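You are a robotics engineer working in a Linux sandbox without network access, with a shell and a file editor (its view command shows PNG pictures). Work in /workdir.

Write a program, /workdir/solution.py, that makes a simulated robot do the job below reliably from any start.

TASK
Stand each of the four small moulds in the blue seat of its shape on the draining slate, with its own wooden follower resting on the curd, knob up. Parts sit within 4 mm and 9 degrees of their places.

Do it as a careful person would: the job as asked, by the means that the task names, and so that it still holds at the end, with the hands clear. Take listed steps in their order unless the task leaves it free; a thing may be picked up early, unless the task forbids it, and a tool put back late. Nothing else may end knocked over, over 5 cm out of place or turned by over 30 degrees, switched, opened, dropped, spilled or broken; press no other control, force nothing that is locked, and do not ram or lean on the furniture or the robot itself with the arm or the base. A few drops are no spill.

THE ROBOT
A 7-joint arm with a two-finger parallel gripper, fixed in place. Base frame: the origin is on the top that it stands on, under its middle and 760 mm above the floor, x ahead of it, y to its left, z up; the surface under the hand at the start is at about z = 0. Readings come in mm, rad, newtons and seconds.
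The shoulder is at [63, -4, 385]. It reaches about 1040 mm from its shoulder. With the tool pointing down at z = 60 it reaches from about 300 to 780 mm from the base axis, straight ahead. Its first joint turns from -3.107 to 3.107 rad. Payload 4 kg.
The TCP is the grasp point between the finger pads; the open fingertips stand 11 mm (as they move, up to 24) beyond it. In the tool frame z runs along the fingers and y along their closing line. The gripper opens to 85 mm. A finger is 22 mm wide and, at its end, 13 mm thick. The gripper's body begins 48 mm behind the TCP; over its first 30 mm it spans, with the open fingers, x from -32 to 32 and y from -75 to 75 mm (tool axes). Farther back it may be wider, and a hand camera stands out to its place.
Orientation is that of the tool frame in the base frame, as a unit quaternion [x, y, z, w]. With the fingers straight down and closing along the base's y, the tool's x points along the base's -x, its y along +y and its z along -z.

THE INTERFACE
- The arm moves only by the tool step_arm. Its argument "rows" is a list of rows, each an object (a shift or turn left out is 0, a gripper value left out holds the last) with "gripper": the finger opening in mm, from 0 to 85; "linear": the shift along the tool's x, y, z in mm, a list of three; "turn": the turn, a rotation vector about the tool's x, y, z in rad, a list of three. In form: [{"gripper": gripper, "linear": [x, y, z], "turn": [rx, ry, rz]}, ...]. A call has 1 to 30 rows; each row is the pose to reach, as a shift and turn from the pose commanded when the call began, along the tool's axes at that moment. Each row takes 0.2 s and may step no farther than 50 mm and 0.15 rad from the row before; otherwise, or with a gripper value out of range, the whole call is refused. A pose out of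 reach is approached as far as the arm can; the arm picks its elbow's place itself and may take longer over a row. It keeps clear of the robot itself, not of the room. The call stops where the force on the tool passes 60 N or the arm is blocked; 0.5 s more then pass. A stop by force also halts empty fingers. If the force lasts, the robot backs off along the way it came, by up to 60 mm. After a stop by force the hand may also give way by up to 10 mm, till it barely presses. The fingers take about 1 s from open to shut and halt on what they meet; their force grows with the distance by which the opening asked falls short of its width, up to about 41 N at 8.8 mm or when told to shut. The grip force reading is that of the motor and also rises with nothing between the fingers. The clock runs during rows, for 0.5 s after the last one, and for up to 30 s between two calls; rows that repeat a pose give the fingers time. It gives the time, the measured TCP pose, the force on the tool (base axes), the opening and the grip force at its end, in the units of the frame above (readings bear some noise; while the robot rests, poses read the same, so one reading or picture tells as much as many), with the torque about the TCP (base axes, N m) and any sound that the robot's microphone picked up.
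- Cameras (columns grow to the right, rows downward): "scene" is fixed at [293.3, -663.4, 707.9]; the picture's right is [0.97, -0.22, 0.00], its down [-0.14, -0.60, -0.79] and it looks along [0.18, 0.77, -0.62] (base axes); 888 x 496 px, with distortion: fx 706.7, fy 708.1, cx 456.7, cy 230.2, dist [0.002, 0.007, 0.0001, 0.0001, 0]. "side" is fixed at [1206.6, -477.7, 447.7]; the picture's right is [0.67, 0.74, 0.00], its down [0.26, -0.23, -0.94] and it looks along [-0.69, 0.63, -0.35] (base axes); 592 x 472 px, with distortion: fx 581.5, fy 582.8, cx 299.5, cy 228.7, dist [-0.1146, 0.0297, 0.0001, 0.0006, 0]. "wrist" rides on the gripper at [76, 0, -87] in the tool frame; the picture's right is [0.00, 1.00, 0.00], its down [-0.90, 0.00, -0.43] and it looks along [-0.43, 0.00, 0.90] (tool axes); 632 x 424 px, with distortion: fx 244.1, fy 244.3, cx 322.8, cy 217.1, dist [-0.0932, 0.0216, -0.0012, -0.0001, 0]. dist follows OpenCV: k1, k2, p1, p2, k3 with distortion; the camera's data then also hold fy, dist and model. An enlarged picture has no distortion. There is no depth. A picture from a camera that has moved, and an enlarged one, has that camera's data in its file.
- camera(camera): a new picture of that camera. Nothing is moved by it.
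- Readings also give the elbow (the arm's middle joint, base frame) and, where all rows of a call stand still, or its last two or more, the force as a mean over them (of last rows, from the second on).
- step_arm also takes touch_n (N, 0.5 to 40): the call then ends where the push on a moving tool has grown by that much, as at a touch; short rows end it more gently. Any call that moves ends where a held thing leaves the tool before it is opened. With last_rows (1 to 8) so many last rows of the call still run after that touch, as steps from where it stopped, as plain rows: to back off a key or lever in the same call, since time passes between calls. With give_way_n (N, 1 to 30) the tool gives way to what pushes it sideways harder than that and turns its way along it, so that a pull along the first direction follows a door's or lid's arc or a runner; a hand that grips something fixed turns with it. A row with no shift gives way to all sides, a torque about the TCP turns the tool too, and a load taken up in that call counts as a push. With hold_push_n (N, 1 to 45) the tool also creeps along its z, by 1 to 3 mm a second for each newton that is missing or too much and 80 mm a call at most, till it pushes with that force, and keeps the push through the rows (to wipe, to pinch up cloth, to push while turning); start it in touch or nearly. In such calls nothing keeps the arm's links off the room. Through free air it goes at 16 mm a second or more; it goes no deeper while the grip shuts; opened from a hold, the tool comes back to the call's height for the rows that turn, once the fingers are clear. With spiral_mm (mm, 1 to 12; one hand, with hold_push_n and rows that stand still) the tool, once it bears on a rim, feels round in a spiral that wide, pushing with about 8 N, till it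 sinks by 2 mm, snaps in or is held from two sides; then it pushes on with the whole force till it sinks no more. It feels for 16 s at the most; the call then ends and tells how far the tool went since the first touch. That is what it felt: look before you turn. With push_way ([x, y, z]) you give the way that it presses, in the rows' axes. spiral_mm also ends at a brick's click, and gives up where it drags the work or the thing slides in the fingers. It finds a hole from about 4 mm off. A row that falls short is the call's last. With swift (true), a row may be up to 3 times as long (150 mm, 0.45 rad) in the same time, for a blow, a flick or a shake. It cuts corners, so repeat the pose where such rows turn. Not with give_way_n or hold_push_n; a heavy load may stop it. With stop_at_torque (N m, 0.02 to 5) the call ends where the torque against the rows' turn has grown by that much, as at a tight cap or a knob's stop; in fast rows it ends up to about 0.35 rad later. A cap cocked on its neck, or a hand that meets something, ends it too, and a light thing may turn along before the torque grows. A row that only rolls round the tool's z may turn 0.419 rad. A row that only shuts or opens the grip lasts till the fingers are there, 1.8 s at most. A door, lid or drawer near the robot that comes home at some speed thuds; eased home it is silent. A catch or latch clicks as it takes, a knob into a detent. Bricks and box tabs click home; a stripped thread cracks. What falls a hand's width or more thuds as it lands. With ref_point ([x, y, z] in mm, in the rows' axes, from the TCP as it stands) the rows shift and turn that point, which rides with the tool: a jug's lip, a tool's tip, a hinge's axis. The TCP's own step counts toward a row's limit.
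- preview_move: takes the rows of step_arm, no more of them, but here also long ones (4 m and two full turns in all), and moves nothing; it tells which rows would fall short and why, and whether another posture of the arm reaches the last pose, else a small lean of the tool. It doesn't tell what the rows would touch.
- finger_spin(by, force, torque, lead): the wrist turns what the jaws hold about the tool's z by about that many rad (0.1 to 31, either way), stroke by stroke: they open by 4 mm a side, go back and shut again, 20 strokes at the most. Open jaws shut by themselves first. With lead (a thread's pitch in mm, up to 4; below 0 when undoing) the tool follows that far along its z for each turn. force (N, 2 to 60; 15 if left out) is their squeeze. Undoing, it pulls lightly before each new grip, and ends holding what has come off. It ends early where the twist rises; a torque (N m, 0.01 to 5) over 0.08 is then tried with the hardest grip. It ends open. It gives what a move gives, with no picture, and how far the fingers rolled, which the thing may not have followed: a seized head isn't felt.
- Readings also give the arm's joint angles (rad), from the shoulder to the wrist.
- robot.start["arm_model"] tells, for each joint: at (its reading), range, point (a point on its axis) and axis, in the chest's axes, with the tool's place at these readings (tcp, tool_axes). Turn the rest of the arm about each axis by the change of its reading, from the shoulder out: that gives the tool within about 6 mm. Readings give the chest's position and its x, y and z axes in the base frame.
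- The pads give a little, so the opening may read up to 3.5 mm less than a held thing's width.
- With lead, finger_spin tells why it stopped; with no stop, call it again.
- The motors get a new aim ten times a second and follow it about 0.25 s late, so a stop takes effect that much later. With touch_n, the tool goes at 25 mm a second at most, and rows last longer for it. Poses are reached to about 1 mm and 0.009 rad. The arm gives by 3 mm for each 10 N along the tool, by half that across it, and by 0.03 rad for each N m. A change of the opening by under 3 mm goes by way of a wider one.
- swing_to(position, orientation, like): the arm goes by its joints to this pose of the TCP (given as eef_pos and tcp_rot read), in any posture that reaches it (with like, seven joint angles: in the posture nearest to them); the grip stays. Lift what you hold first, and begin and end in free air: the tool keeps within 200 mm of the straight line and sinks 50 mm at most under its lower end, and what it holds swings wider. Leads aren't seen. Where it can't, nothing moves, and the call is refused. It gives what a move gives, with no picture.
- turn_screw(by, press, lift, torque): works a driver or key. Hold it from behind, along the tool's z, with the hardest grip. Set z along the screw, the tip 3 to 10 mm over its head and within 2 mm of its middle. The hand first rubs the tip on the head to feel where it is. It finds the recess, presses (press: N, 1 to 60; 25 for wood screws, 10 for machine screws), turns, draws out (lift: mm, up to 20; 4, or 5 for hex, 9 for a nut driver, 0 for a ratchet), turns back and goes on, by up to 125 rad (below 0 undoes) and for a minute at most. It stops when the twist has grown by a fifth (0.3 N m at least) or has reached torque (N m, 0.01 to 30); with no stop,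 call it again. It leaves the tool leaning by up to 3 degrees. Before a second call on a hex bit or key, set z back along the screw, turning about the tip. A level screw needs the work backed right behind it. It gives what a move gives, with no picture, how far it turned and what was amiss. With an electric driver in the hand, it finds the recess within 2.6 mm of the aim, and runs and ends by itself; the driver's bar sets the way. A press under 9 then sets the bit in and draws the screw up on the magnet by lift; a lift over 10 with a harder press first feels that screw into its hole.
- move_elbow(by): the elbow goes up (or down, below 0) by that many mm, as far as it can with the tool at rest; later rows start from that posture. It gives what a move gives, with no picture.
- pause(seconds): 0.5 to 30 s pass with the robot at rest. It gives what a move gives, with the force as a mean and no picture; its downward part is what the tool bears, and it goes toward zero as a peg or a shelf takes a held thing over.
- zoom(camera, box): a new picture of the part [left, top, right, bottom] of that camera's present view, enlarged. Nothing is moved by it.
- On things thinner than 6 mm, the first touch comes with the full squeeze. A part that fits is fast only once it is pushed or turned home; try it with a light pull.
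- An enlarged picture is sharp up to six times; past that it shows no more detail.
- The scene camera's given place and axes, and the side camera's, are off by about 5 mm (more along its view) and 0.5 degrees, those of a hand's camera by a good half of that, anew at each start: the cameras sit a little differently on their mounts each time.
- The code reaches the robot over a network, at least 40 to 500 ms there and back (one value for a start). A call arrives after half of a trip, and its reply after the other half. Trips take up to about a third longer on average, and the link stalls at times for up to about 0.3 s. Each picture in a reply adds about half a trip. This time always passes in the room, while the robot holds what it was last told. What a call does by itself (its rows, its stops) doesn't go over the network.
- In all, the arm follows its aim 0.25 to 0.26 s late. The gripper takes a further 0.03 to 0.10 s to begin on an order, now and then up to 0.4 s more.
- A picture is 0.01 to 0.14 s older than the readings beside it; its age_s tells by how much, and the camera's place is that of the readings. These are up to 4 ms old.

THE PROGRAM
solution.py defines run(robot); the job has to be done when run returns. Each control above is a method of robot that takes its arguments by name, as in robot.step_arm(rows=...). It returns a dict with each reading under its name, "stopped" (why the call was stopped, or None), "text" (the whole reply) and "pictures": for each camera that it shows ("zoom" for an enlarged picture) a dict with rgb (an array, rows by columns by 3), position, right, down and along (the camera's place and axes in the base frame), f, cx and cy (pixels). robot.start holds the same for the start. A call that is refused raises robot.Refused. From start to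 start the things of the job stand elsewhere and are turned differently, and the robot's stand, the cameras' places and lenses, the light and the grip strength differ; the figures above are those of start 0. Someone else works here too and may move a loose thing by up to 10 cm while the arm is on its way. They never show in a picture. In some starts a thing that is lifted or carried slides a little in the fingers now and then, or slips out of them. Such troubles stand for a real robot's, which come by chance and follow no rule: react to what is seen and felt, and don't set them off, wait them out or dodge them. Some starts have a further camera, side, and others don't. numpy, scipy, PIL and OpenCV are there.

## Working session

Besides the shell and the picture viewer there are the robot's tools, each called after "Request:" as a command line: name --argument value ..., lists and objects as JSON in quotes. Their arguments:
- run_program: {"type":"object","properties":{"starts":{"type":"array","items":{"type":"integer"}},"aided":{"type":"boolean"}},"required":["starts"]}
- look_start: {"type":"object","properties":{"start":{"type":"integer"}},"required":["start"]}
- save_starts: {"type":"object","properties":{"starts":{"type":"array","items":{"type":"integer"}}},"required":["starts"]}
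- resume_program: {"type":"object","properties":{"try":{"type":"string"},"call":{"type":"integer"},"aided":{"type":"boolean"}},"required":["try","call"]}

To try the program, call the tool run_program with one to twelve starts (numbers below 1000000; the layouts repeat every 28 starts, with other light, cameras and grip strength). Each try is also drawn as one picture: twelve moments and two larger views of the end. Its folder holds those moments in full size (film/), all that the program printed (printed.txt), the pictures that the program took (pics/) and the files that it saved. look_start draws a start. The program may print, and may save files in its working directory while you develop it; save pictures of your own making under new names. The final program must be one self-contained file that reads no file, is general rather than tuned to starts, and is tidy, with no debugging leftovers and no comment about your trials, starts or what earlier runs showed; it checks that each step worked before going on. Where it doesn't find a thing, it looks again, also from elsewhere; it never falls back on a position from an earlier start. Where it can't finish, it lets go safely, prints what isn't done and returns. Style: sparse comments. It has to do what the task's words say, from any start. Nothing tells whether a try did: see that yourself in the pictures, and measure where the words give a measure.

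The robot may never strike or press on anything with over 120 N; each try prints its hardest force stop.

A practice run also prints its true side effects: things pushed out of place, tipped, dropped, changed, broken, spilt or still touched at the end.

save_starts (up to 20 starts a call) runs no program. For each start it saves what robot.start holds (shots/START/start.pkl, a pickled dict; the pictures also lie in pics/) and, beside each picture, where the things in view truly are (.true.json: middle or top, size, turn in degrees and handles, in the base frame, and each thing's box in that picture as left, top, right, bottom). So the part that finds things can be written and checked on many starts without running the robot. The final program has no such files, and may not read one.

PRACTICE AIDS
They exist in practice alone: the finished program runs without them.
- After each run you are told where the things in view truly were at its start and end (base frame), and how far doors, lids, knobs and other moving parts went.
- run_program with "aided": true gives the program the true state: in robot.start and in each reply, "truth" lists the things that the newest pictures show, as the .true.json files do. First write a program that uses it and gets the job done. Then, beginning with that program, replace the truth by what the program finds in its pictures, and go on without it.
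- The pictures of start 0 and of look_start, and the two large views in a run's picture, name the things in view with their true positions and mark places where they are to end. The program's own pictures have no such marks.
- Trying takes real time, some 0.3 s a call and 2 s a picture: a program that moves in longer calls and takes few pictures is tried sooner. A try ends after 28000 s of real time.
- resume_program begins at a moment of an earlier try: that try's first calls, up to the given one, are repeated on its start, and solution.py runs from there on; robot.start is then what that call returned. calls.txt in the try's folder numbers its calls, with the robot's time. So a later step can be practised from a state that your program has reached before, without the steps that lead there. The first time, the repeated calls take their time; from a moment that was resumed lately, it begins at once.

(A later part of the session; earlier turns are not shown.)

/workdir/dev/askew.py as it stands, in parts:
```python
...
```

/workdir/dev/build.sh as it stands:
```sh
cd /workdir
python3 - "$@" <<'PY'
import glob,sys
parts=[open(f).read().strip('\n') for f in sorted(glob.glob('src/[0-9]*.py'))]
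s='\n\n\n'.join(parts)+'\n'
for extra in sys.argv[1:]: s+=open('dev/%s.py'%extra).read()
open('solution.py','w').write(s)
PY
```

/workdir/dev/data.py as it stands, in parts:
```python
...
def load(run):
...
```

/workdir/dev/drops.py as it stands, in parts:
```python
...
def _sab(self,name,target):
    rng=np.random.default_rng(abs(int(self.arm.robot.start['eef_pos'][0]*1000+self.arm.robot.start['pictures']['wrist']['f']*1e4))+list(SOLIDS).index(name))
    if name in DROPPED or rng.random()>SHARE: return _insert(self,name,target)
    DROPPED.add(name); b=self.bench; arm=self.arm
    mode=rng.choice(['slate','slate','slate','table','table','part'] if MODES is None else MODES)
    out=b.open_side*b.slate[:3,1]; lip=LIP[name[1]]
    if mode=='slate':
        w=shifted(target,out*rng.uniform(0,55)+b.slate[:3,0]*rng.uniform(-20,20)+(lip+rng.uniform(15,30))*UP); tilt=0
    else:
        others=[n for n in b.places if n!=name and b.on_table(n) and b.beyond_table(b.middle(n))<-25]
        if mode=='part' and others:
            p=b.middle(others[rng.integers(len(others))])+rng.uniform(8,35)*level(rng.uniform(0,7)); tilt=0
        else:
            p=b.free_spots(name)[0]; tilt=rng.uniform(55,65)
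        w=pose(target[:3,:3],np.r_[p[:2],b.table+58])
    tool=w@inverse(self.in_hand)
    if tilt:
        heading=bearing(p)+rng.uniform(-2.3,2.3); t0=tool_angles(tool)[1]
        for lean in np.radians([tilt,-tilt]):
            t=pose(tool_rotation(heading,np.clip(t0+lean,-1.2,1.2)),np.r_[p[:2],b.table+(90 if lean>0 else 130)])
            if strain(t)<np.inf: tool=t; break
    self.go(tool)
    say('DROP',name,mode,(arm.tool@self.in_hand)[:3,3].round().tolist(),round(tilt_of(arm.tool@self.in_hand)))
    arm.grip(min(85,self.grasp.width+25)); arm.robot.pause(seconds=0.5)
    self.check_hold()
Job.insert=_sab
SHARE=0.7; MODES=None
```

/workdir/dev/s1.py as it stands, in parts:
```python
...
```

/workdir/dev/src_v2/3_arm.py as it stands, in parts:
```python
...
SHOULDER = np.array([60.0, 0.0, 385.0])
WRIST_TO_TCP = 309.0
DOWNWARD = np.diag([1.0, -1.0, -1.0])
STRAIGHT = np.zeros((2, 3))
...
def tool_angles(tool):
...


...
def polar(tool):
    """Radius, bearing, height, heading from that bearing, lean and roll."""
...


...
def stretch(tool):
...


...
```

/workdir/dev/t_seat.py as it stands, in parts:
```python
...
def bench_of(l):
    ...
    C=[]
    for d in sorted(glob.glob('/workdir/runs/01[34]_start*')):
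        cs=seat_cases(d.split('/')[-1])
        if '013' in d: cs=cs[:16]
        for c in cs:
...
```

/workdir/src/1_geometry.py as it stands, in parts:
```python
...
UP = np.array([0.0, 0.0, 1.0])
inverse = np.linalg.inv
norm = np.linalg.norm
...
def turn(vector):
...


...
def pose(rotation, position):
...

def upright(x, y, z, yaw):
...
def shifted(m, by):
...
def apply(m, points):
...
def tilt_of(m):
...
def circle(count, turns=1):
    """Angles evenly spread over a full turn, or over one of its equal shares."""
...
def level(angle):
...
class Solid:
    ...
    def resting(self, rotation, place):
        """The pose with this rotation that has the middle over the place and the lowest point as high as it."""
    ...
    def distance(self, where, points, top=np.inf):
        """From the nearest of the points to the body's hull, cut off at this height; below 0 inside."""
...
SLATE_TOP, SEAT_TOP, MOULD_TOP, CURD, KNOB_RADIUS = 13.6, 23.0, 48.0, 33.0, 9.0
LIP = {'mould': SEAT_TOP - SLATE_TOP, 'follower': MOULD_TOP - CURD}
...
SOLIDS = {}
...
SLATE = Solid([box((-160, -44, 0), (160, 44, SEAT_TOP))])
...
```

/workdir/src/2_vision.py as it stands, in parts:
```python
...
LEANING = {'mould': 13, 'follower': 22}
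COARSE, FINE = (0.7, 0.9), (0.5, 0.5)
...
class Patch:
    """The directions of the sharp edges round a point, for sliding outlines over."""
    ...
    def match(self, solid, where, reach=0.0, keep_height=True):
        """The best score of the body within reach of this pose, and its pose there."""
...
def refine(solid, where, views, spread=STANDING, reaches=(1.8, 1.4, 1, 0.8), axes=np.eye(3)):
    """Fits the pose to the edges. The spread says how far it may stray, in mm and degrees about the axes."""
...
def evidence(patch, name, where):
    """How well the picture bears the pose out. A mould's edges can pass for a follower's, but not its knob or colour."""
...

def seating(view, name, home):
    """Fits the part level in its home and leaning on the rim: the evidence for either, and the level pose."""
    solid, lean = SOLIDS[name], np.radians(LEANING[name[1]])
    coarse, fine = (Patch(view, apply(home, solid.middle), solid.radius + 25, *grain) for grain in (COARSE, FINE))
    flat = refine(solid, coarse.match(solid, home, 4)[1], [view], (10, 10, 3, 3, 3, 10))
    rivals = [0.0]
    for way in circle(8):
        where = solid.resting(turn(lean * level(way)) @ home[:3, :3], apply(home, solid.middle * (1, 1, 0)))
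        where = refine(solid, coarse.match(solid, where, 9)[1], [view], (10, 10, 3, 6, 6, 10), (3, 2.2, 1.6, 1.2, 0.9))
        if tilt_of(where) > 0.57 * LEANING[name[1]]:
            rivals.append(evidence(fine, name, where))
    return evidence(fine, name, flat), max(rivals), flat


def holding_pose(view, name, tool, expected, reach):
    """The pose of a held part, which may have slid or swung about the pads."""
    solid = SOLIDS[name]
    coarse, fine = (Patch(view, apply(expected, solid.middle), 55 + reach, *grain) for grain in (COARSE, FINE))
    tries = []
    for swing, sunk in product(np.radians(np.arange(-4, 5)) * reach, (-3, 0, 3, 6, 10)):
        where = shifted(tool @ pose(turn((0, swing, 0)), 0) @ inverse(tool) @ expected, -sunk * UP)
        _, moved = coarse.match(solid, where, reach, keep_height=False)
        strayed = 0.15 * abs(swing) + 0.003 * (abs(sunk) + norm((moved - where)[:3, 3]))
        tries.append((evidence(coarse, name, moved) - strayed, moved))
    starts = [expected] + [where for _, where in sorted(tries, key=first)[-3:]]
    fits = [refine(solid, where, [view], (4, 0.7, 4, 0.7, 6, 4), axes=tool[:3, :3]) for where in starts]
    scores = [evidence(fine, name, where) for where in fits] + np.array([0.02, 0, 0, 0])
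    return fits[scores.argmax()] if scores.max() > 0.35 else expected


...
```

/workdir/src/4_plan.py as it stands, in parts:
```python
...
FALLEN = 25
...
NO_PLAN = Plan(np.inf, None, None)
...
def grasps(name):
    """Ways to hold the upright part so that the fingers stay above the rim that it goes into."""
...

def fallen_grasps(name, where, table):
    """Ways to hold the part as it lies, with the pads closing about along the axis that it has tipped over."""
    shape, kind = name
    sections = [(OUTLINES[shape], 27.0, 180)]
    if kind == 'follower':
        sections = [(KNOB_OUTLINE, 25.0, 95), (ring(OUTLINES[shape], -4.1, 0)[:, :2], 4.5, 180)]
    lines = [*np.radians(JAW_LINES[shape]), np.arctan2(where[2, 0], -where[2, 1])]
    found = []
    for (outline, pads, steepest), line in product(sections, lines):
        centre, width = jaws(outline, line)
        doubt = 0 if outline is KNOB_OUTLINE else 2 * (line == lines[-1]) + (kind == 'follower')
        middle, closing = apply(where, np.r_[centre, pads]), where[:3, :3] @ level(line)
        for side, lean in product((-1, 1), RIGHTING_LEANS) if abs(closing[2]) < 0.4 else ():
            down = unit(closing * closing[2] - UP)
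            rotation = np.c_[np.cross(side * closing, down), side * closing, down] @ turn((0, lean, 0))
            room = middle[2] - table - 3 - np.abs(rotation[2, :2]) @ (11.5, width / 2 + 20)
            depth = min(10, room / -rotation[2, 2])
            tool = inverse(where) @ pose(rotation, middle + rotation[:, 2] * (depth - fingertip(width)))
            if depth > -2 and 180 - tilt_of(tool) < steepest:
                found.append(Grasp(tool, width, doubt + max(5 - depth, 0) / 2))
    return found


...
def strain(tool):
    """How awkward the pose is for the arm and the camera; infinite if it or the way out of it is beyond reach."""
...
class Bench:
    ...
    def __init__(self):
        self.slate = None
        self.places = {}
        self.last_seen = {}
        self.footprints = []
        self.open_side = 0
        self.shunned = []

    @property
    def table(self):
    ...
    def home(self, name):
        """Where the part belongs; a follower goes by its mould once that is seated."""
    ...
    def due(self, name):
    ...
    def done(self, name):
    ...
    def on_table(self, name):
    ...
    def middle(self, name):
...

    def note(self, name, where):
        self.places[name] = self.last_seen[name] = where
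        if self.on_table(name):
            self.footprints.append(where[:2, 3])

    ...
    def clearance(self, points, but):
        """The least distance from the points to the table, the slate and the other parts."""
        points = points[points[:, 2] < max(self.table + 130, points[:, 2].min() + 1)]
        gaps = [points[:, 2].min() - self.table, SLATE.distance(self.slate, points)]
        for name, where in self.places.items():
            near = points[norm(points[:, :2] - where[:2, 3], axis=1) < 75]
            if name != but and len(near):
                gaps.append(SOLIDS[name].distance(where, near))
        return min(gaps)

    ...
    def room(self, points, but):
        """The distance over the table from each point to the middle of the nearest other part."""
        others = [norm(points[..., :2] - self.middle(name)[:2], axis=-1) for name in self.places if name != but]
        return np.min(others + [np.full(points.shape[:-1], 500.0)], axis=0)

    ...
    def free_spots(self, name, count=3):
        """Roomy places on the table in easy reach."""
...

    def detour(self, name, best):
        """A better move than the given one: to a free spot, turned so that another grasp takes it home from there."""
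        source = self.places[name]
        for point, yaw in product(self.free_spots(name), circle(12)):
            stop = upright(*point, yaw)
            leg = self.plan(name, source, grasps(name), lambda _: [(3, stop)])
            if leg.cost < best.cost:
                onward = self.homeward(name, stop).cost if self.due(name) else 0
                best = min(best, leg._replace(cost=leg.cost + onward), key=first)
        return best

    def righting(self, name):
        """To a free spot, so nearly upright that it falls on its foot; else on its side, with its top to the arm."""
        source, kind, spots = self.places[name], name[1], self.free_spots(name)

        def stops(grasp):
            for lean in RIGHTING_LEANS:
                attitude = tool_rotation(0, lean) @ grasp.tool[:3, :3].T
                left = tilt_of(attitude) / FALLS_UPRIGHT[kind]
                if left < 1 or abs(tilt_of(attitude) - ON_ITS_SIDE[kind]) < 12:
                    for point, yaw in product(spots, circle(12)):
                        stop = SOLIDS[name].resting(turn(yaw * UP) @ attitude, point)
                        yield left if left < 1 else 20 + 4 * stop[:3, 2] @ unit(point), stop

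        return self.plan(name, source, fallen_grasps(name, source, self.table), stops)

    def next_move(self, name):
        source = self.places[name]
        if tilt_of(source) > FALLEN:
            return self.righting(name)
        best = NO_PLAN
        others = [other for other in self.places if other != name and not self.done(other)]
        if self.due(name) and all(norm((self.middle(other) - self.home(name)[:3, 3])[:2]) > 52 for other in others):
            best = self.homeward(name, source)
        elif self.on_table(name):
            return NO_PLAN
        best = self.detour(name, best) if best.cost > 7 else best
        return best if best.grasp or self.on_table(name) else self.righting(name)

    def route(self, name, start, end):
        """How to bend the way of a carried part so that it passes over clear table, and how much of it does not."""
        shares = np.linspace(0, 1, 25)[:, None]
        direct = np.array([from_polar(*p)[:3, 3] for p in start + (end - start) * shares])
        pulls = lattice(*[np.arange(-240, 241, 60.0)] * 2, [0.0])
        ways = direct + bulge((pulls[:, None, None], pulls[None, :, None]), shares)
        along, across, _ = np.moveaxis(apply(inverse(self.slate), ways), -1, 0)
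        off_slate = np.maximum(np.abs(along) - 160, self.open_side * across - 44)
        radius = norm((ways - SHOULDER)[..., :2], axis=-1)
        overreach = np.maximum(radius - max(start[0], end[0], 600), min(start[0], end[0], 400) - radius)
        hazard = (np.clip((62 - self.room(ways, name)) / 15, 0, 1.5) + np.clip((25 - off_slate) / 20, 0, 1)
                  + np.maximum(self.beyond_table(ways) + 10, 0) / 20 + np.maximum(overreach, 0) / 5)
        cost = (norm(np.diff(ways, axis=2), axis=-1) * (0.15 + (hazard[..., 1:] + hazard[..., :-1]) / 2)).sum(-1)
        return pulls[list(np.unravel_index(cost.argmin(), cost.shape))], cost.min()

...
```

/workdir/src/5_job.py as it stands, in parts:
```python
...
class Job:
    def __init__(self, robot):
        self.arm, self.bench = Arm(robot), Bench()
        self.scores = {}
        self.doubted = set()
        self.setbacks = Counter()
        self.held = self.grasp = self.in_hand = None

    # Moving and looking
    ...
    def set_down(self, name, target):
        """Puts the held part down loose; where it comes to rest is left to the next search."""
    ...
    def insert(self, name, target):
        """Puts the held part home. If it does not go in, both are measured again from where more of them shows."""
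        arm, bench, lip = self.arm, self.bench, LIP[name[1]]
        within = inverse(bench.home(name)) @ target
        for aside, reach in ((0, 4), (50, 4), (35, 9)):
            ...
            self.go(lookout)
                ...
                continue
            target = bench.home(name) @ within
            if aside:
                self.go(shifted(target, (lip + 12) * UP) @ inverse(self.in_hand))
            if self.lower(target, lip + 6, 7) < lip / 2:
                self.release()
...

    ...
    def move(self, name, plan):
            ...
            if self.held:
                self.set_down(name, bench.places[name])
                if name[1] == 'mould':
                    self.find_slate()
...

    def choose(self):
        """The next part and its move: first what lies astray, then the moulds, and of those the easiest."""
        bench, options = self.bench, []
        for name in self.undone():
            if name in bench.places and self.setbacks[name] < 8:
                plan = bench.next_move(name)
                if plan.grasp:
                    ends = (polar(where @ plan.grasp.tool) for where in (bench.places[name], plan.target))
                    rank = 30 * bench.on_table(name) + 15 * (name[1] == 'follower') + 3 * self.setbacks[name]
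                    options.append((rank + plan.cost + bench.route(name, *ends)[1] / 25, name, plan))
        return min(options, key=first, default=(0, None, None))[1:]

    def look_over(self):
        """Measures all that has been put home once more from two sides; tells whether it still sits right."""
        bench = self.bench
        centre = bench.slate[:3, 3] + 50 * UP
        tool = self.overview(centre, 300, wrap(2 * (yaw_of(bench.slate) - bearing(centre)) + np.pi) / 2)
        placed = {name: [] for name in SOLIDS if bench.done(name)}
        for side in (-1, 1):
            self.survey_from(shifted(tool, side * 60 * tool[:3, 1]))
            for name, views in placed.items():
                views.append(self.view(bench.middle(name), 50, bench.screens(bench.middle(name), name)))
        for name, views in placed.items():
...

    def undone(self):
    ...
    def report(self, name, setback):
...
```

```bash
cd /workdir && python3 - <<'E'
def sub(f,a,b):
    s=open(f).read(); assert s.count(a)==1,(f,a,s.count(a)); open(f,'w').write(s.replace(a,b))
g,v,m,p,j='src/1_geometry.py','src/2_vision.py','src/3_arm.py','src/4_plan.py','src/5_job.py'
sub(p,"def fallen_grasps(name, where, table):","def fallen_grasps(name, where, floor):")
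sub(p,"room = middle[2] - table - 3","room = middle[2] - floor - 3")
sub(p,'''        return self.plan(name, source, fallen_grasps(name, source, self.table), stops)
''','''        ways = fallen_grasps(name, source, self.table)
        if SLATE.distance(self.slate, apply(source, SOLIDS[name].vertices)) < 25:
            ways += fallen_grasps(name, source, self.table + SEAT_TOP)
        return self.plan(name, source, ways, stops)
''')
sub(p,'''        self.shunned = []
''','''        self.shunned = []
        self.ignored = []
''')
sub(p,"            if name != but and len(near):","            if name not in (but, *self.ignored) and len(near):")
sub(p,'''    def detour(self, name, best):''','''    def aside(self, name, ways):
        stops = [(0, upright(*point, yaw)) for point, yaw in product(self.free_spots(name), circle(12))]
        return self.plan(name, self.places[name], ways, lambda _: stops)

    def detour(self, name, best):''')
sub(p,'''        others = [other for other in self.places if other != name and not self.done(other)]
        if self.due(name) and all(norm((self.middle(other) - self.home(name)[:3, 3])[:2]) > 52 for other in others):
''','''        others = [other for other in self.places if other not in (name, *self.ignored) and not self.done(other)]
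        if self.due(name) and all(self.distance(other, self.home(name)[:3, 3]) > 52 for other in others):
''')
sub(p,'''    def route(self, name, start, end):''','''    def making_room(self, name):
        """If it is other parts that keep the fingers from this one: the first of them to go, and its move."""
        ends = (self.middle(name), self.home(name)[:3, 3])
        distances = {other: min(self.distance(other, end) for end in ends) for other in self.places
                     if other not in (name, (name[0], 'mould')) or other != name and not self.done(other)}
        for limit in sorted(d + 10 for d in distances.values() if d < 100):
            self.ignored = blockers = [other for other, d in distances.items() if d < limit]
            freed = self.next_move(name).grasp
            self.ignored = []
            if freed:
                other = max(blockers, key=lambda other: self.middle(other)[2])
                return other, self.aside(other, grasps(other)) if tilt_of(self.places[other]) < FALLEN else NO_PLAN
        return name, NO_PLAN

    def route(self, name, start, end):''')
sub(p,'''    def note(self, name, where):''','''    def distance(self, name, points):
        """Over the table, from the part's middle to each point."""
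        return norm(points[..., :2] - self.middle(name)[:2], axis=-1)

    def note(self, name, where):''')
sub(p,'''        """The distance over the table from each point to the middle of the nearest other part."""
        others = [norm(points[..., :2] - self.middle(name)[:2], axis=-1) for name in self.places if name != but]
''','''        """The distance from each point to the nearest other part."""
        others = [self.distance(name, points) for name in self.places if name != but]
''')
s=open(j).read()
a=s.index("    def choose(self):"); b=s.index("    def look_over(self):")
s=s[:a]+'''    def choose(self):
        """The next part and its move: first what lies astray, then the moulds, and of those the easiest."""
        bench, options = self.bench, []
        for name in self.undone():
            if name not in bench.places or self.setbacks[name] >= 8:
                continue
            rank = 100 * (bench.on_table(name) and name != self.boxed_in) + 15 * (name[1] == 'follower')
            mover, plan = name, bench.next_move(name)
            if not plan.grasp and (bench.due(name) or not bench.on_table(name)):
                mover, plan = bench.making_room(name)
                rank += 40
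            if plan.grasp:
                ends = (polar(where @ plan.grasp.tool) for where in (bench.places[mover], plan.target))
                rank += 3 * self.setbacks[name] + plan.cost + bench.route(mover, *ends)[1] / 25
                options.append((rank, name, mover, plan))
        _, name, mover, plan = min(options, key=first, default=(0, None, None, None))
        if mover != name:
            self.boxed_in = name
            self.report(name, 'there is no room for the fingers')
        return mover, plan

'''+s[b:]
open(j,'w').write(s)
sub(j,"        self.held = self.grasp = self.in_hand = None\n","        self.held = self.grasp = self.in_hand = self.boxed_in = None\n")
sub(j,'''                self.set_down(name, bench.places[name])
''','''                retreat = bench.aside(name, [plan.grasp])
                self.set_down(name, retreat.target if retreat.grasp else bench.places[name])
''')
sub(j,'''            target = bench.home(name) @ within
''','''            target = bench.home(name) @ within
            if stretch(shifted(target, (lip + 18) * UP) @ inverse(self.in_hand)) > FULL_STRETCH:
                break
''')
sub(m,"WRIST_TO_TCP = 309.0\n","WRIST_TO_TCP, FULL_STRETCH = 309.0, 726.0\n")
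E
cat > dev/t_y.py <<'E'
from t_seat import *
L=pickle.load(open('/workdir/runs/014_start9/log.pkl','rb')); l=L[-1]; b=bench_of(l); n=('triangle','follower')
for k in range(4):
    t=time.time(); p=b.next_move(n); print(p.cost,time.time()-t)
    if p.grasp: print(p.grasp.width,np.degrees(tool_angles(b.places[n]@p.grasp.tool)),tilt_of(p.target)); break
    o,p=b.making_room(n); print(o,p.cost,time.time()-t)
    if not p.grasp: break
    b.note(o,p.target)
E
sh dev/build.sh; cd dev; python3 t_y.py
```

```text
inf 0.5442860126495361
('round', 'follower') 1.9997381010515474 1.2397918701171875
inf 0.3767096996307373
('round', 'mould') 0.7767919635423157 0.8290917873382568
22.737327653155788 0.40268373489379883
45.74656195900868 [-5.02011657e+01  1.10000000e+01  1.27222187e-14] 121.62897669500077
```

```bash
cd /workdir && python3 - <<'E'
def sub(f,a,b):
    s=open(f).read(); assert s.count(a)==1,(f,a,s.count(a)); open(f,'w').write(s.replace(a,b))
p='src/4_plan.py'
sub(p,'''        ends = (self.middle(name), self.home(name)[:3, 3])
        distances = {other: min(self.distance(other, end) for end in ends) for other in self.places
                     if other not in (name, (name[0], 'mould')) or other != name and not self.done(other)}
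''','''        ends = np.array([self.middle(name), self.home(name)[:3, 3]])
        distances = {other: self.distance(other, ends[0] if self.done(other) else ends).min()
                     for other in self.places if other != name}
''')
E
sh dev/build.sh; (cd dev; python3 t_y.py); sh dev/build.sh spy askew
```

```text
inf 0.6640200614929199
('round', 'follower') 1.9997381010515474 1.4480209350585938
inf 0.3593142032623291
('round', 'mould') 0.7767919635423157 0.7947604656219482
22.737327653155788 0.3391854763031006
45.74656195900868 [-5.02011657e+01  1.10000000e+01  1.27222187e-14] 121.62897669500077
```

Request:
run_program --starts '[6,9,13,21,22,23]' --aided true

```text
start 6: the program ran to its end; ended at 581 s after 288 calls; force stops 0; side effects: none; picture: runs/015_start6/film.png
truly, at the start (base frame, mm): heart mould middle [713.0, -32.0, 24.0], turned 158.0 degrees; heart follower middle [496.0, -15.0, 20.0], turned -136.0 degrees; round mould middle [382.0, -114.0, 24.0], turned 82.0 degrees; round follower middle [535.0, 70.0, 20.0], turned -9.0 degrees; triangle mould middle [827.0, -13.0, 24.0], turned 130.0 degrees; triangle follower middle [612.0, 31.0, 20.0], turned 144.0 degrees; square mould middle [507.0, -98.0, 24.0], turned -3.0 degrees; square follower middle [367.0, -9.0, 20.0], turned -84.0 degrees; kitchen scale tare button middle [655.0, -244.0, 19.0], slid to -0.0 (shut 0.0, open 2.0); wooden board middle [497.0, -342.0, 15.0], turned -164.0 degrees; draining slate middle [745.0, -142.0, 12.0], turned -180.0 degrees; kitchen scale middle [710.0, -330.0, 9.0], turned 180.0 degrees
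truly, at the end (base frame, mm): heart mould middle [863.0, -140.0, 38.0], turned 180.0 degrees; heart follower middle [864.0, -141.0, 67.0], turned -180.0 degrees; round mould middle [785.0, -142.0, 38.0], turned 162.0 degrees; round follower middle [786.0, -142.0, 67.0], turned -54.0 degrees; triangle mould middle [706.0, -146.0, 38.0], turned 180.0 degrees; triangle follower middle [706.0, -146.0, 67.0], turned 180.0 degrees; square mould middle [627.0, -143.0, 38.0], turned 0.0 degrees; square follower middle [628.0, -143.0, 67.0], turned -90.0 degrees; kitchen scale tare button middle [655.0, -244.0, 19.0], slid to -0.0 (shut 0.0, open 2.0); draining slate middle [745.0, -142.0, 12.0], turned -180.0 degrees; kitchen scale middle [710.0, -330.0, 9.0], turned 180.0 degrees; measuring jug middle [920.0, -300.0, 73.0], turned 20.0 degrees; wooden board middle [497.0, -342.0, 15.0], turned -164.0 degrees
truly, parts that move: kitchen scale tare button slides from 0 (shut) to 2 (open) mm: -0 at the start, -0 to -0 on the way, -0 at the end
square mould: it does not sit right
heart mould: it does not sit right
triangle mould: it does not sit right
triangle follower: it does not sit right
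square follower: it does not sit right
All moulds and followers are in place.

start 9: the program ran to its end; ended at 694 s after 326 calls; force stops 0; side effects: none; picture: runs/015_start9/film.png
truly, at the start (base frame, mm): heart mould middle [511.0, 29.0, 24.0], turned 4.0 degrees; heart follower middle [497.0, -119.0, 20.0], turned -56.0 degrees; round mould middle [361.0, 63.0, 24.0], turned -15.0 degrees; round follower middle [751.0, 77.0, 20.0], turned -176.0 degrees; triangle mould middle [747.0, -38.0, 24.0], turned -102.0 degrees; triangle follower middle [900.0, -21.0, 20.0], turned 170.0 degrees; square mould middle [622.0, -36.0, 24.0], turned -159.0 degrees; square follower middle [666.0, 42.0, 20.0], turned 7.0 degrees; kitchen scale tare button middle [655.0, -244.0, 19.0], slid to -0.0 (shut 0.0, open 2.0); draining slate middle [745.0, -142.0, 12.0], turned -180.0 degrees; wooden board middle [497.0, -342.0, 15.0], turned -164.0 degrees; kitchen scale middle [710.0, -330.0, 9.0], turned 180.0 degrees
truly, at the end (base frame, mm): heart mould middle [863.0, -139.0, 38.0], turned 180.0 degrees; heart follower middle [864.0, -139.0, 67.0], turned 180.0 degrees; round mould middle [785.0, -142.0, 38.0], turned 35.0 degrees; round follower middle [784.0, -142.0, 67.0], turned 171.0 degrees; triangle mould middle [710.0, -139.0, 38.0], turned -60.0 degrees; triangle follower middle [707.0, -146.0, 67.0], turned 179.0 degrees; square mould middle [627.0, -142.0, 38.0], turned 180.0 degrees; square follower middle [628.0, -142.0, 67.0], turned 0.0 degrees; kitchen scale tare button middle [655.0, -244.0, 19.0], slid to -0.0 (shut 0.0, open 2.0); draining slate middle [745.0, -142.0, 12.0], turned 180.0 degrees; kitchen scale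 middle [710.0, -330.0, 9.0], turned 180.0 degrees; measuring jug middle [920.0, -300.0, 73.0], turned 20.0 degrees; wooden board middle [497.0, -342.0, 15.0], turned -164.0 degrees
truly, parts that move: kitchen scale tare button slides from 0 (shut) to 2 (open) mm: -0 at the start, -0 to -0 on the way, -0 at the end
triangle mould: it does not sit right
round mould: it does not sit right
heart mould: it does not sit right
square follower: it slipped out of the fingers
triangle follower: it does not sit right
heart follower: it does not sit right
All moulds and followers are in place.

start 13: the program ran to its end; ended at 536 s after 269 calls; force stops 0; side effects: none; picture: runs/015_start13/film.png
truly, at the start (base frame, mm): heart mould middle [429.0, -115.0, 24.0], turned 8.0 degrees; heart follower middle [461.0, 61.0, 20.0], turned 42.0 degrees; round mould middle [328.0, -17.0, 24.0], turned 101.0 degrees; round follower middle [721.0, 63.0, 20.0], turned -33.0 degrees; triangle mould middle [711.0, -30.0, 24.0], turned 2.0 degrees; triangle follower middle [602.0, 42.0, 20.0], turned -123.0 degrees; square mould middle [523.0, -36.0, 24.0], turned -174.0 degrees; square follower middle [446.0, -31.0, 20.0], turned -121.0 degrees; wooden board middle [396.0, -342.0, 15.0], turned -164.0 degrees; dough scraper middle [218.0, -461.0, 9.0], turned 177.0 degrees; kitchen scale tare button middle [555.0, -244.0, 19.0], slid to -0.0 (shut 0.0, open 2.0); paper cup of salt middle [103.0, -331.0, 40.0], turned -80.0 degrees; kitchen scale middle [610.0, -330.0, 9.0], turned 180.0 degrees; dough scraper middle [176.0, -477.0, 6.0], turned -1.0 degrees; draining slate middle [645.0, -142.0, 12.0], turned 180.0 degrees
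truly, at the end (base frame, mm): heart mould middle [764.0, -139.0, 38.0], turned -180.0 degrees; heart follower middle [764.0, -139.0, 67.0], turned -179.0 degrees; round mould middle [685.0, -142.0, 38.0], turned 79.0 degrees; round follower middle [686.0, -142.0, 67.0], turned -50.0 degrees; triangle mould middle [609.0, -140.0, 38.0], turned -60.0 degrees; triangle follower middle [606.0, -146.0, 67.0], turned 179.0 degrees; square mould middle [527.0, -143.0, 38.0], turned 180.0 degrees; square follower middle [528.0, -143.0, 67.0], turned -91.0 degrees; draining slate middle [645.0, -142.0, 12.0], turned 180.0 degrees; kitchen scale tare button middle [555.0, -244.0, 19.0], slid to -0.0 (shut 0.0, open 2.0); kitchen scale middle [610.0, -330.0, 9.0], turned 180.0 degrees; measuring jug middle [820.0, -300.0, 73.0], turned 20.0 degrees; wooden board middle [396.0, -342.0, 15.0], turned -164.0 degrees
truly, parts that move: kitchen scale tare button slides from 0 (shut) to 2 (open) mm: -0 at the start, -0 to -0 on the way, -0 at the end
square mould: it does not sit right
triangle mould: it does not sit right
round mould: it does not sit right
square follower: it does not sit right
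All moulds and followers are in place.

start 21: the program ran to its end; ended at 591 s after 290 calls; force stops 0; side effects: none; picture: runs/015_start21/film.png
truly, at the start (base frame, mm): heart mould middle [446.0, 42.0, 24.0], turned -10.0 degrees; heart follower middle [346.0, -28.0, 20.0], turned 6.0 degrees; round mould middle [426.0, -51.0, 24.0], turned -7.0 degrees; round follower middle [596.0, -22.0, 20.0], turned 127.0 degrees; triangle mould middle [692.0, -18.0, 24.0], turned -41.0 degrees; triangle follower middle [269.0, -9.0, 20.0], turned -41.0 degrees; square mould middle [658.0, 79.0, 24.0], turned 9.0 degrees; square follower middle [571.0, 67.0, 20.0], turned 117.0 degrees
truly, at the end (base frame, mm): heart mould middle [764.0, -140.0, 38.0], turned 180.0 degrees; heart follower middle [764.0, -139.0, 67.0], turned 179.0 degrees; round mould middle [685.0, -142.0, 38.0], turned -18.0 degrees; round follower middle [686.0, -141.0, 67.0], turned 108.0 degrees; triangle mould middle [610.0, -140.0, 38.0], turned -60.0 degrees; triangle follower middle [610.0, -139.0, 67.0], turned -60.0 degrees; square mould middle [527.0, -142.0, 38.0], turned 0.0 degrees; square follower middle [527.0, -142.0, 67.0], turned 90.0 degrees; draining slate middle [645.0, -142.0, 12.0], turned 180.0 degrees; kitchen scale tare button middle [555.0, -244.0, 19.0], slid to -0.0 (shut 0.0, open 2.0); kitchen scale middle [610.0, -330.0, 9.0], turned 180.0 degrees; measuring jug middle [820.0, -300.0, 73.0], turned 20.0 degrees; wooden board middle [396.0, -342.0, 15.0], turned -164.0 degrees
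truly, parts that move: kitchen scale tare button slides from 0 (shut) to 2 (open) mm: -0 at the start, -0 to -0 on the way, -0 at the end
round mould: it does not sit right
square mould: it does not sit right
heart mould: it does not sit right
square follower: it does not sit right
triangle follower: it does not sit right
All moulds and followers are in place.

start 22: the program ran to its end; ended at 587 s after 284 calls; force stops 0; side effects: none; picture: runs/015_start22/film.png
truly, at the start (base frame, mm): heart mould middle [343.0, -96.0, 24.0], turned 16.0 degrees; heart follower middle [457.0, -77.0, 20.0], turned -40.0 degrees; round mould middle [384.0, 5.0, 24.0], turned -79.0 degrees; round follower middle [730.0, 67.0, 20.0], turned -171.0 degrees; triangle mould middle [789.0, -38.0, 24.0], turned -12.0 degrees; triangle follower middle [605.0, 67.0, 20.0], turned -62.0 degrees; square mould middle [654.0, -23.0, 24.0], turned 170.0 degrees; square follower middle [471.0, 88.0, 20.0], turned 79.0 degrees; draining slate middle [695.0, -142.0, 12.0], turned 180.0 degrees; kitchen scale tare button middle [605.0, -244.0, 19.0], slid to -0.0 (shut 0.0, open 2.0)
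truly, at the end (base frame, mm): heart mould middle [813.0, -139.0, 38.0], turned 180.0 degrees; heart follower middle [813.0, -139.0, 67.0], turned 180.0 degrees; round mould middle [734.0, -142.0, 38.0], turned -175.0 degrees; round follower middle [734.0, -143.0, 67.0], turned 164.0 degrees; triangle mould middle [660.0, -140.0, 38.0], turned -60.0 degrees; triangle follower middle [660.0, -140.0, 67.0], turned -61.0 degrees; square mould middle [576.0, -143.0, 38.0], turned 179.0 degrees; square follower middle [575.0, -143.0, 67.0], turned 89.0 degrees; draining slate middle [695.0, -142.0, 12.0], turned 180.0 degrees; kitchen scale tare button middle [605.0, -244.0, 19.0], slid to -0.0 (shut 0.0, open 2.0); kitchen scale middle [660.0, -330.0, 9.0], turned 180.0 degrees; measuring jug middle [870.0, -300.0, 73.0], turned 20.0 degrees; wooden board middle [446.0, -342.0, 15.0], turned -164.0 degrees
truly, parts that move: kitchen scale tare button slides from 0 (shut) to 2 (open) mm: -0 at the start, -0 to -0 on the way, -0 at the end
heart mould: it does not sit right
triangle follower: it does not sit right
square follower: it does not sit right
heart follower: it does not sit right
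All moulds and followers are in place.

start 23: the program ran to its end; ended at 596 s after 260 calls; force stops 0; side effects: none; picture: runs/015_start23/film.png
truly, at the start (base frame, mm): heart mould middle [338.0, -71.0, 24.0], turned 102.0 degrees; heart follower middle [577.0, 122.0, 20.0], turned -18.0 degrees; round mould middle [429.0, -15.0, 24.0], turned -100.0 degrees; round follower middle [697.0, 11.0, 20.0], turned -21.0 degrees; triangle mould middle [594.0, 28.0, 24.0], turned 180.0 degrees; triangle follower middle [470.0, 92.0, 20.0], turned -20.0 degrees; square mould middle [299.0, 50.0, 24.0], turned -169.0 degrees; square follower middle [722.0, 83.0, 20.0], turned -84.0 degrees; wooden board middle [396.0, -292.0, 15.0], turned -164.0 degrees; dough scraper middle [218.0, -411.0, 9.0], turned 177.0 degrees; paper cup of salt middle [103.0, -281.0, 40.0], turned -80.0 degrees; kitchen scale tare button middle [555.0, -194.0, 19.0], slid to -0.0 (shut 0.0, open 2.0); dough scraper middle [176.0, -427.0, 6.0], turned -1.0 degrees; kitchen scale middle [610.0, -280.0, 9.0], turned 180.0 degrees; draining slate middle [645.0, -92.0, 12.0], turned 180.0 degrees
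truly, at the end (base frame, mm): heart mould middle [764.0, -90.0, 38.0], turned -179.0 degrees; heart follower middle [763.0, -90.0, 67.0], turned -179.0 degrees; round mould middle [685.0, -92.0, 38.0], turned -108.0 degrees; round follower middle [685.0, -91.0, 67.0], turned -23.0 degrees; triangle mould middle [605.0, -98.0, 38.0], turned 180.0 degrees; triangle follower middle [610.0, -91.0, 67.0], turned -60.0 degrees; square mould middle [527.0, -92.0, 38.0], turned 180.0 degrees; square follower middle [528.0, -92.0, 67.0], turned -91.0 degrees; draining slate middle [645.0, -92.0, 12.0], turned 180.0 degrees; kitchen scale tare button middle [555.0, -194.0, 19.0], slid to -0.0 (shut 0.0, open 2.0); kitchen scale middle [610.0, -280.0, 9.0], turned 180.0 degrees; measuring jug middle [820.0, -250.0, 73.0], turned 20.0 degrees; wooden board middle [396.0, -292.0, 15.0], turned -164.0 degrees
truly, parts that move: kitchen scale tare button slides from 0 (shut) to 2 (open) mm: -0 at the start, -0 to -0 on the way, -0 at the end
triangle mould: it does not sit right
round mould: it slipped out of the fingers
square mould: it does not sit right
heart mould: it slipped out of the fingers
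All moulds and followers are in place.
```

```bash
cd /workdir && python3 dev/s1.py 015; for n in 6 9 13 21 22 23; do grep -E " inspect >" runs/015_start$n/trace.txt | sed "s/^/$n /"; done > dev/insp.txt; echo "-- true seated, judged so:"; grep -E "true z (38|67).0 tilt [01]$" dev/insp.txt | grep -c True; grep -E "true z (38|67).0 tilt [01]$" dev/insp.txt | grep False; echo "-- not seated but judged seated:"; grep -vE "true z (38|67).0 tilt [01]$" dev/insp.txt | grep True; grep -h "locate >" runs/015_start*/trace.txt | cut -c1-140 | awk '{print}' | head -60; tail -qn1 runs/015_start*/trace.txt
python3 - <<'E'
f='/workdir/dev/drops.py'; s=open(f).read()
s=s.replace("SHARE=0.7; MODES=None","SHARE=0.5; MODES=['slate','slate','table','part']")
s=s.replace("if strain(t)<np.inf: tool=t; break","if strain(t)<9: tool=t; break")
open(f,'w').write(s)
E
sh dev/build.sh spy drops
```

```text
13 sm 9.2 it_does_not_sit_ | sm -0.7 | tm 9.2 it_does_not_sit_ | tm 0.1 | hm -0.6 | rm 8.9 it_does_not_sit_ | rm -0.1 | tf 14.2 | sf 13.6 it_does_not_sit_ | sf -0.4 | rf -0.3 | hf -2.3
21 tm 0.2 | rm 8.5 it_does_not_sit_ | rm 0.1 | sm 8.3 it_does_not_sit_ | sm -0.1 | hm 8.7 it_does_not_sit_ | hm 0.4 | rf -1.4 | sf 16.6 it_does_not_sit_ | sf -0.1 | hf 0.2 | tf 14.8 it_does_not_sit_ | tf 0.1
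22 sm -1.7 | tm 0.5 | rm 9.7 | hm 9.1 it_does_not_sit_ | hm 0.9 | tf 13.9 it_does_not_sit_ | tf 1.8 | rf 14.7 | sf 12.6 it_does_not_sit_ | sf -0.1 | hf 15.8 | hf 1.7
23 tm 8.8 it_does_not_sit_ | tm -0.2 | rm SLIP | sm 9.5 it_does_not_sit_ | sm 0.5 | rm 0.4 | hm SLIP | hm 0.2 | rf 14.8 | tf 14.7 | sf -0.2 | hf 15.5
6 sm 8.0 it_does_not_sit_ | sm -0.5 | hm 8.8 it_does_not_sit_ | hm 0.4 | tm 9.4 it_does_not_sit_ | tm -0.4 | rm 0.4 | tf 15.9 it_does_not_sit_ | tf -0.5 | sf 14.6 it_does_not_sit_ | sf -1.2 | rf 0.4 | hf 15.3
9 sm 0.0 | tm 9.8 it_does_not_sit_ | tm 0.8 | rm 8.7 it_does_not_sit_ | rm 4.3 | hm -0.1 | hm 10.2 it_does_not_sit_ | hm 0.9 | sf SLIP | rf 15.5 | tf 12.7 it_does_not_sit_ | tf -0.8 | sf -1.5 | hf 16.0 it_does_not_sit_ | hf -0.6
-- true seated, judged so:
103
13  333.8 inspect > round-mould 1 False [[0.76, 0.83]] | true z 38.0 tilt 0
-- not seated but judged seated:
22  492.7 inspect > heart-follower 1 True [[0.62, 0.54]] | true z 81.0 tilt 2
 116.2 locate > (('square', 'mould'), [525.0, -143.0, 16.0], '0.78', 'err [-0.1, -0.2, -0.4] yaw 0.9 tilt 11.9/12 age 0', 'cpu 47')
 194.9 locate > (('triangle', 'mould'), [604.0, -142.0, 16.0], '0.78', 'err [-7.8, -3.9, -0.4] yaw 0.3 tilt 0.8/2 age 0', 'cpu 72')
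 300.9 locate > (('round', 'mould'), [683.0, -143.0, 16.0], '0.77', 'err [-0.3, -0.3, -0.0] yaw -3.2 tilt 14.8/15 age 0', 'cpu 92')
 404.9 locate > (('square', 'follower'), [526.0, -144.0, 16.0], '0.50', 'err [3.3, 8.0, -32.2] yaw -41.4 tilt 148.8/0 age 0', 'cpu 115')
 404.9 locate > (('square', 'follower'), [526.0, -144.0, 51.0], '0.58', 'err [-0.7, -0.2, 0.5] yaw 0.5 tilt 1.8/0 age 0', 'cpu 131')
 149.8 locate > (('round', 'mould'), [685.0, -142.0, 15.0], '0.81', 'err [1.2, 0.2, 0.6] yaw -0.1 tilt 12.4/12 age 0', 'cpu 56')
 216.8 locate > (('square', 'mould'), [527.0, -141.0, 15.0], '0.81', 'err [1.2, 1.0, 1.4] yaw -0.5 tilt 10.1/11 age 0', 'cpu 79')
 292.6 locate > (('heart', 'mould'), [764.0, -142.0, 15.0], '0.77', 'err [0.9, 0.4, 0.3] yaw 0.1 tilt 13.0/12 age 0', 'cpu 120')
 405.1 locate > (('square', 'follower'), [528.0, -141.0, 15.0], '0.16', 'err [11.4, 13.2, -18.2] yaw 8.8 tilt 80.4/0 age 0', 'cpu 144')
 405.1 locate > (('square', 'follower'), [528.0, -141.0, 50.0], '0.62', 'err [0.2, 0.3, 0.7] yaw -0.5 tilt 0.9/0 age 0', 'cpu 163')
 518.7 locate > (('triangle', 'follower'), [607.0, -141.0, 15.0], '0.37', 'err [-4.7, 11.0, -29.8] yaw 31.1 tilt 139.4/0 age 0', 'cpu 189')
 518.7 locate > (('triangle', 'follower'), [607.0, -141.0, 50.0], '0.64', 'err [-7.1, -0.1, 0.7] yaw -0.1 tilt 0.8/0 age 0', 'cpu 209')
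 211.9 locate > (('heart', 'mould'), [813.0, -143.0, 16.0], '0.85', 'err [-0.1, -0.6, 0.2] yaw 0.1 tilt 6.1/6 age 0', 'cpu 84')
 302.5 locate > (('triangle', 'follower'), [656.0, -144.0, 16.0], '0.14', 'err [-6.7, 22.8, -66.1] yaw -58.4 tilt 118.4/23 age 0', 'cpu 112'
 302.5 locate > (('triangle', 'follower'), [656.0, -144.0, 51.0], '0.65', 'err [-7.2, -2.1, 0.7] yaw -3.4 tilt 22.1/23 age 0', 'cpu 130')
 410.7 locate > (('square', 'follower'), [577.0, -144.0, 16.0], '0.12', 'err [-14.0, -2.6, -12.6] yaw -14.8 tilt 102.0/24 age 0', 'cpu 155')
 410.7 locate > (('square', 'follower'), [577.0, -144.0, 51.0], '0.64', 'err [-0.3, -1.5, 0.9] yaw 0.1 tilt 24.5/24 age 0', 'cpu 176')
 515.2 locate > (('heart', 'follower'), [812.0, -143.0, 16.0], '0.33', 'err [8.4, 8.8, -31.0] yaw 149.7 tilt 140.0/2 age 0', 'cpu 223')
 515.2 locate > (('heart', 'follower'), [812.0, -143.0, 51.0], '0.68', 'err [0.2, -1.0, 1.4] yaw 0.1 tilt 2.6/2 age 0', 'cpu 278')
 138.5 locate > (('triangle', 'mould'), [606.0, -91.0, 16.0], '0.83', 'err [0.9, 0.8, 1.1] yaw -0.8 tilt 11.3/12 age 0', 'cpu 52')
 217.0 locate > (('round', 'mould'), [432.0, -11.0, 16.0], '0.81', 'err [0.5, 1.4, 0.3] yaw -0.4 tilt 1.0/0 age 0', 'cpu 66')
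 272.4 locate > (('square', 'mould'), [526.0, -91.0, 16.0], '0.84', 'err [0.8, 1.2, 1.6] yaw -0.3 tilt 15.0/15 age 0', 'cpu 83')
 384.2 locate > (('heart', 'mould'), [346.0, -74.0, 16.0], '0.82', 'err [0.9, 1.9, 0.9] yaw -0.0 tilt 0.6/0 age 0', 'cpu 118')
 122.9 locate > (('square', 'mould'), [627.0, -143.0, 15.0], '0.84', 'err [0.3, -0.5, -0.1] yaw -0.3 tilt 0.3/0 age 0', 'cpu 55')
 195.1 locate > (('heart', 'mould'), [864.0, -142.0, 15.0], '0.83', 'err [0.4, -1.0, -0.2] yaw 0.8 tilt 11.5/11 age 0', 'cpu 91')
 284.8 locate > (('triangle', 'mould'), [706.0, -143.0, 15.0], '0.85', 'err [4.3, 5.9, -1.6] yaw 0.3 tilt 13.0/13 age 0', 'cpu 112')
 381.0 locate > (('triangle', 'follower'), [706.0, -142.0, 15.0], '0.25', 'err [5.0, 8.4, -20.4] yaw -24.2 tilt 61.9/1 age 0', 'cpu 137')
 381.0 locate > (('triangle', 'follower'), [706.0, -142.0, 50.0], '0.61', 'err [-4.7, 4.3, 0.5] yaw -0.4 tilt 1.6/1 age 0', 'cpu 153')
 464.5 locate > (('square', 'follower'), [628.0, -143.0, 15.0], '0.18', 'err [10.9, -13.5, -16.0] yaw -21.8 tilt 27.9/24 age 0', 'cpu 175')
 464.5 locate > (('square', 'follower'), [628.0, -143.0, 50.0], '0.67', 'err [0.9, -0.6, 0.6] yaw -0.7 tilt 23.8/24 age 0', 'cpu 193')
 167.4 locate > (('triangle', 'mould'), [705.0, -141.0, 16.0], '0.87', 'err [0.6, 1.1, 1.5] yaw 0.5 tilt 14.9/15 age 0', 'cpu 69')
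 243.8 locate > (('round', 'mould'), [784.0, -141.0, 16.0], '0.85', 'err [1.1, 0.9, 0.4] yaw 1.8 tilt 14.7/15 age 0', 'cpu 83')
 345.7 locate > (('heart', 'mould'), [863.0, -141.0, 16.0], '0.85', 'err [0.8, 1.0, 0.2] yaw 1.1 tilt 14.0/14 age 0', 'cpu 124')
 429.3 locate > (('square', 'follower'), [647.0, -28.0, 16.0], '0.74', 'err [0.7, 1.8, 0.8] yaw -0.3 tilt 1.1/0 age 0', 'cpu 150')
 508.4 locate > (('triangle', 'follower'), [706.0, -142.0, 16.0], '0.24', 'err [-9.3, 1.9, -22.0] yaw -34.3 tilt 102.1/0 age 0', 'cpu 177')
 508.4 locate > (('triangle', 'follower'), [706.0, -142.0, 51.0], '0.61', 'err [-5.9, 5.0, 0.7] yaw 0.0 tilt 0.7/0 age 0', 'cpu 196')
 620.2 locate > (('heart', 'follower'), [862.0, -141.0, 16.0], '0.22', 'err [4.5, 10.5, -22.0] yaw 96.1 tilt 79.3/0 age 0', 'cpu 254')
 620.2 locate > (('heart', 'follower'), [862.0, -141.0, 51.0], '0.65', 'err [0.7, 0.3, 1.1] yaw -0.0 tilt 0.5/0 age 0', 'cpu 305')
 536.0 end cpu 147
 591.2 end cpu 219
 587.1 end cpu 295
 595.3 end cpu 143
 581.3 end cpu 209
 694.4 end cpu 314
```

```bash
cd /workdir && python3 - <<'E'
def sub(f,a,b):
    s=open(f).read(); assert s.count(a)==1,(f,a,s.count(a)); open(f,'w').write(s.replace(a,b))
v='src/2_vision.py'
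s=open(v).read(); a=s.index("def seating("); b=s.index("def holding_pose")
s=s[:a]+'''def seating(view, name, home):
    """Fits the part down in its home, and caught on the rim: the evidence for either, and the former pose."""
    solid, lean, lip = SOLIDS[name], LEANING[name[1]], LIP[name[1]]
    coarse, fine = (Patch(view, apply(home, solid.middle), solid.radius + 25, *grain) for grain in (COARSE, FINE))
    down = refine(solid, coarse.match(solid, home, 4)[1], [view], (10, 10, 3, 3, 3, 10))
    foot = apply(home, solid.middle * (1, 1, 0))
    leaning = [solid.resting(turn(np.radians(lean) * level(way)) @ home[:3, :3], foot) for way in circle(8)]
    rivals = [0.0]
    for where in (shifted(home, lip * UP), *leaning):
        where = refine(solid, coarse.match(solid, where, 9)[1], [view], (10, 10, 3, 6, 6, 10), (3, 2.2, 1.6, 1.2, 0.9))
        if tilt_of(where) > 0.57 * lean or where[2, 3] > home[2, 3] + 0.75 * lip:
            rivals.append(evidence(fine, name, where))
    return evidence(fine, name, down), max(rivals), down


'''+s[b:]
open(v,'w').write(s)
E
sh dev/build.sh; cd dev; sed -i "s/01\[34\]_start/01[345]_start/" t_seat.py; sed -i "s/if '013' in d: cs=cs\[:16\]/cs=cs[:16] if '013' in d else [c for c in cs if not c['ok'] or c['tag']=='move']/" t_seat.py; python3 t_seat.py; sed -i '/^C,H=pickle/,+2d' t_all.py; OMP_NUM_THREADS=1 OPENBLAS_NUM_THREADS=1 python3 t_all.py; cd ..; sh dev/build.sh spy drops
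```

```text
[(('follower', 1, False), 16), (('follower', 1, True), 94), (('follower', 2, False), 4), (('follower', 2, True), 46), (('follower', 3, False), 16), (('follower', 3, True), 1), (('mould', 1, False), 29), (('mould', 1, True), 88), (('mould', 2, False), 11), (('mould', 2, True), 48), (('mould', 3, False), 32)]
mould pos [0.72 0.72 0.73 0.73 0.76] [-0.07 -0.03  0.01  0.02  0.03]
  neg [(0.73, -0.09), (0.74, -0.09), (0.56, -0.1), (0.69, -0.1), (0.79, -0.11), (0.75, -0.11)]
follower pos [0.5  0.57 0.62 0.64 0.65] [-0.14 -0.06 -0.04 -0.04 -0.04]
  neg [(0.62, -0.05), (0.54, -0.03), (0.61, -0.07), (0.51, -0.07), (0.51, -0.05), (0.51, -0.11)]
```

```bash
cd /workdir && python3 - <<'E'
v='src/2_vision.py'
s=open(v).read(); a=s.index("def seating("); b=s.index("def holding_pose")
s=s[:a]+'''def seating(view, name, home):
    """Fits the part down in its home, and leaning on the rim: the evidence for either, and the former pose."""
    solid, lean = SOLIDS[name], LEANING[name[1]]
    coarse, fine = (Patch(view, apply(home, solid.middle), solid.radius + 25, *grain) for grain in (COARSE, FINE))
    down = refine(solid, coarse.match(solid, home, 4)[1], [view], (10, 10, 3, 3, 3, 10))
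    rivals = [0.0]
    for way in circle(8):
        where = solid.resting(turn(np.radians(lean) * level(way)) @ home[:3, :3], apply(home, solid.middle * (1, 1, 0)))
        where = refine(solid, coarse.match(solid, where, 9)[1], [view], (10, 10, 3, 6, 6, 10), (3, 2.2, 1.6, 1.2, 0.9))
        if tilt_of(where) > 0.57 * lean:
            rivals.append(evidence(fine, name, where))
    return evidence(fine, name, down), max(rivals), down


'''+s[b:]
open(v,'w').write(s)
E
sh dev/build.sh spy drops; grep "inspect > heart-follower" runs/015_start22/trace.txt
```

```text
 492.7 inspect > heart-follower 1 True [[0.62, 0.54]] | true z 81.0 tilt 2
 501.6 inspect > heart-follower 2 False [[0.56, 0.54], [0.35, 0.56]] | true z 81.0 tilt 2
 515.2 inspect > heart-follower 3 False [[0.53, 0.49], [0.52, 0.56], [0.51, 0.52]] | true z 81.0 tilt 2
 566.0 inspect > heart-follower 1 True [[0.84, 0.73]] | true z 67.0 tilt 0
 576.2 inspect > heart-follower 2 True [[0.85, 0.75], [0.78, 0.67]] | true z 67.0 tilt 0
```

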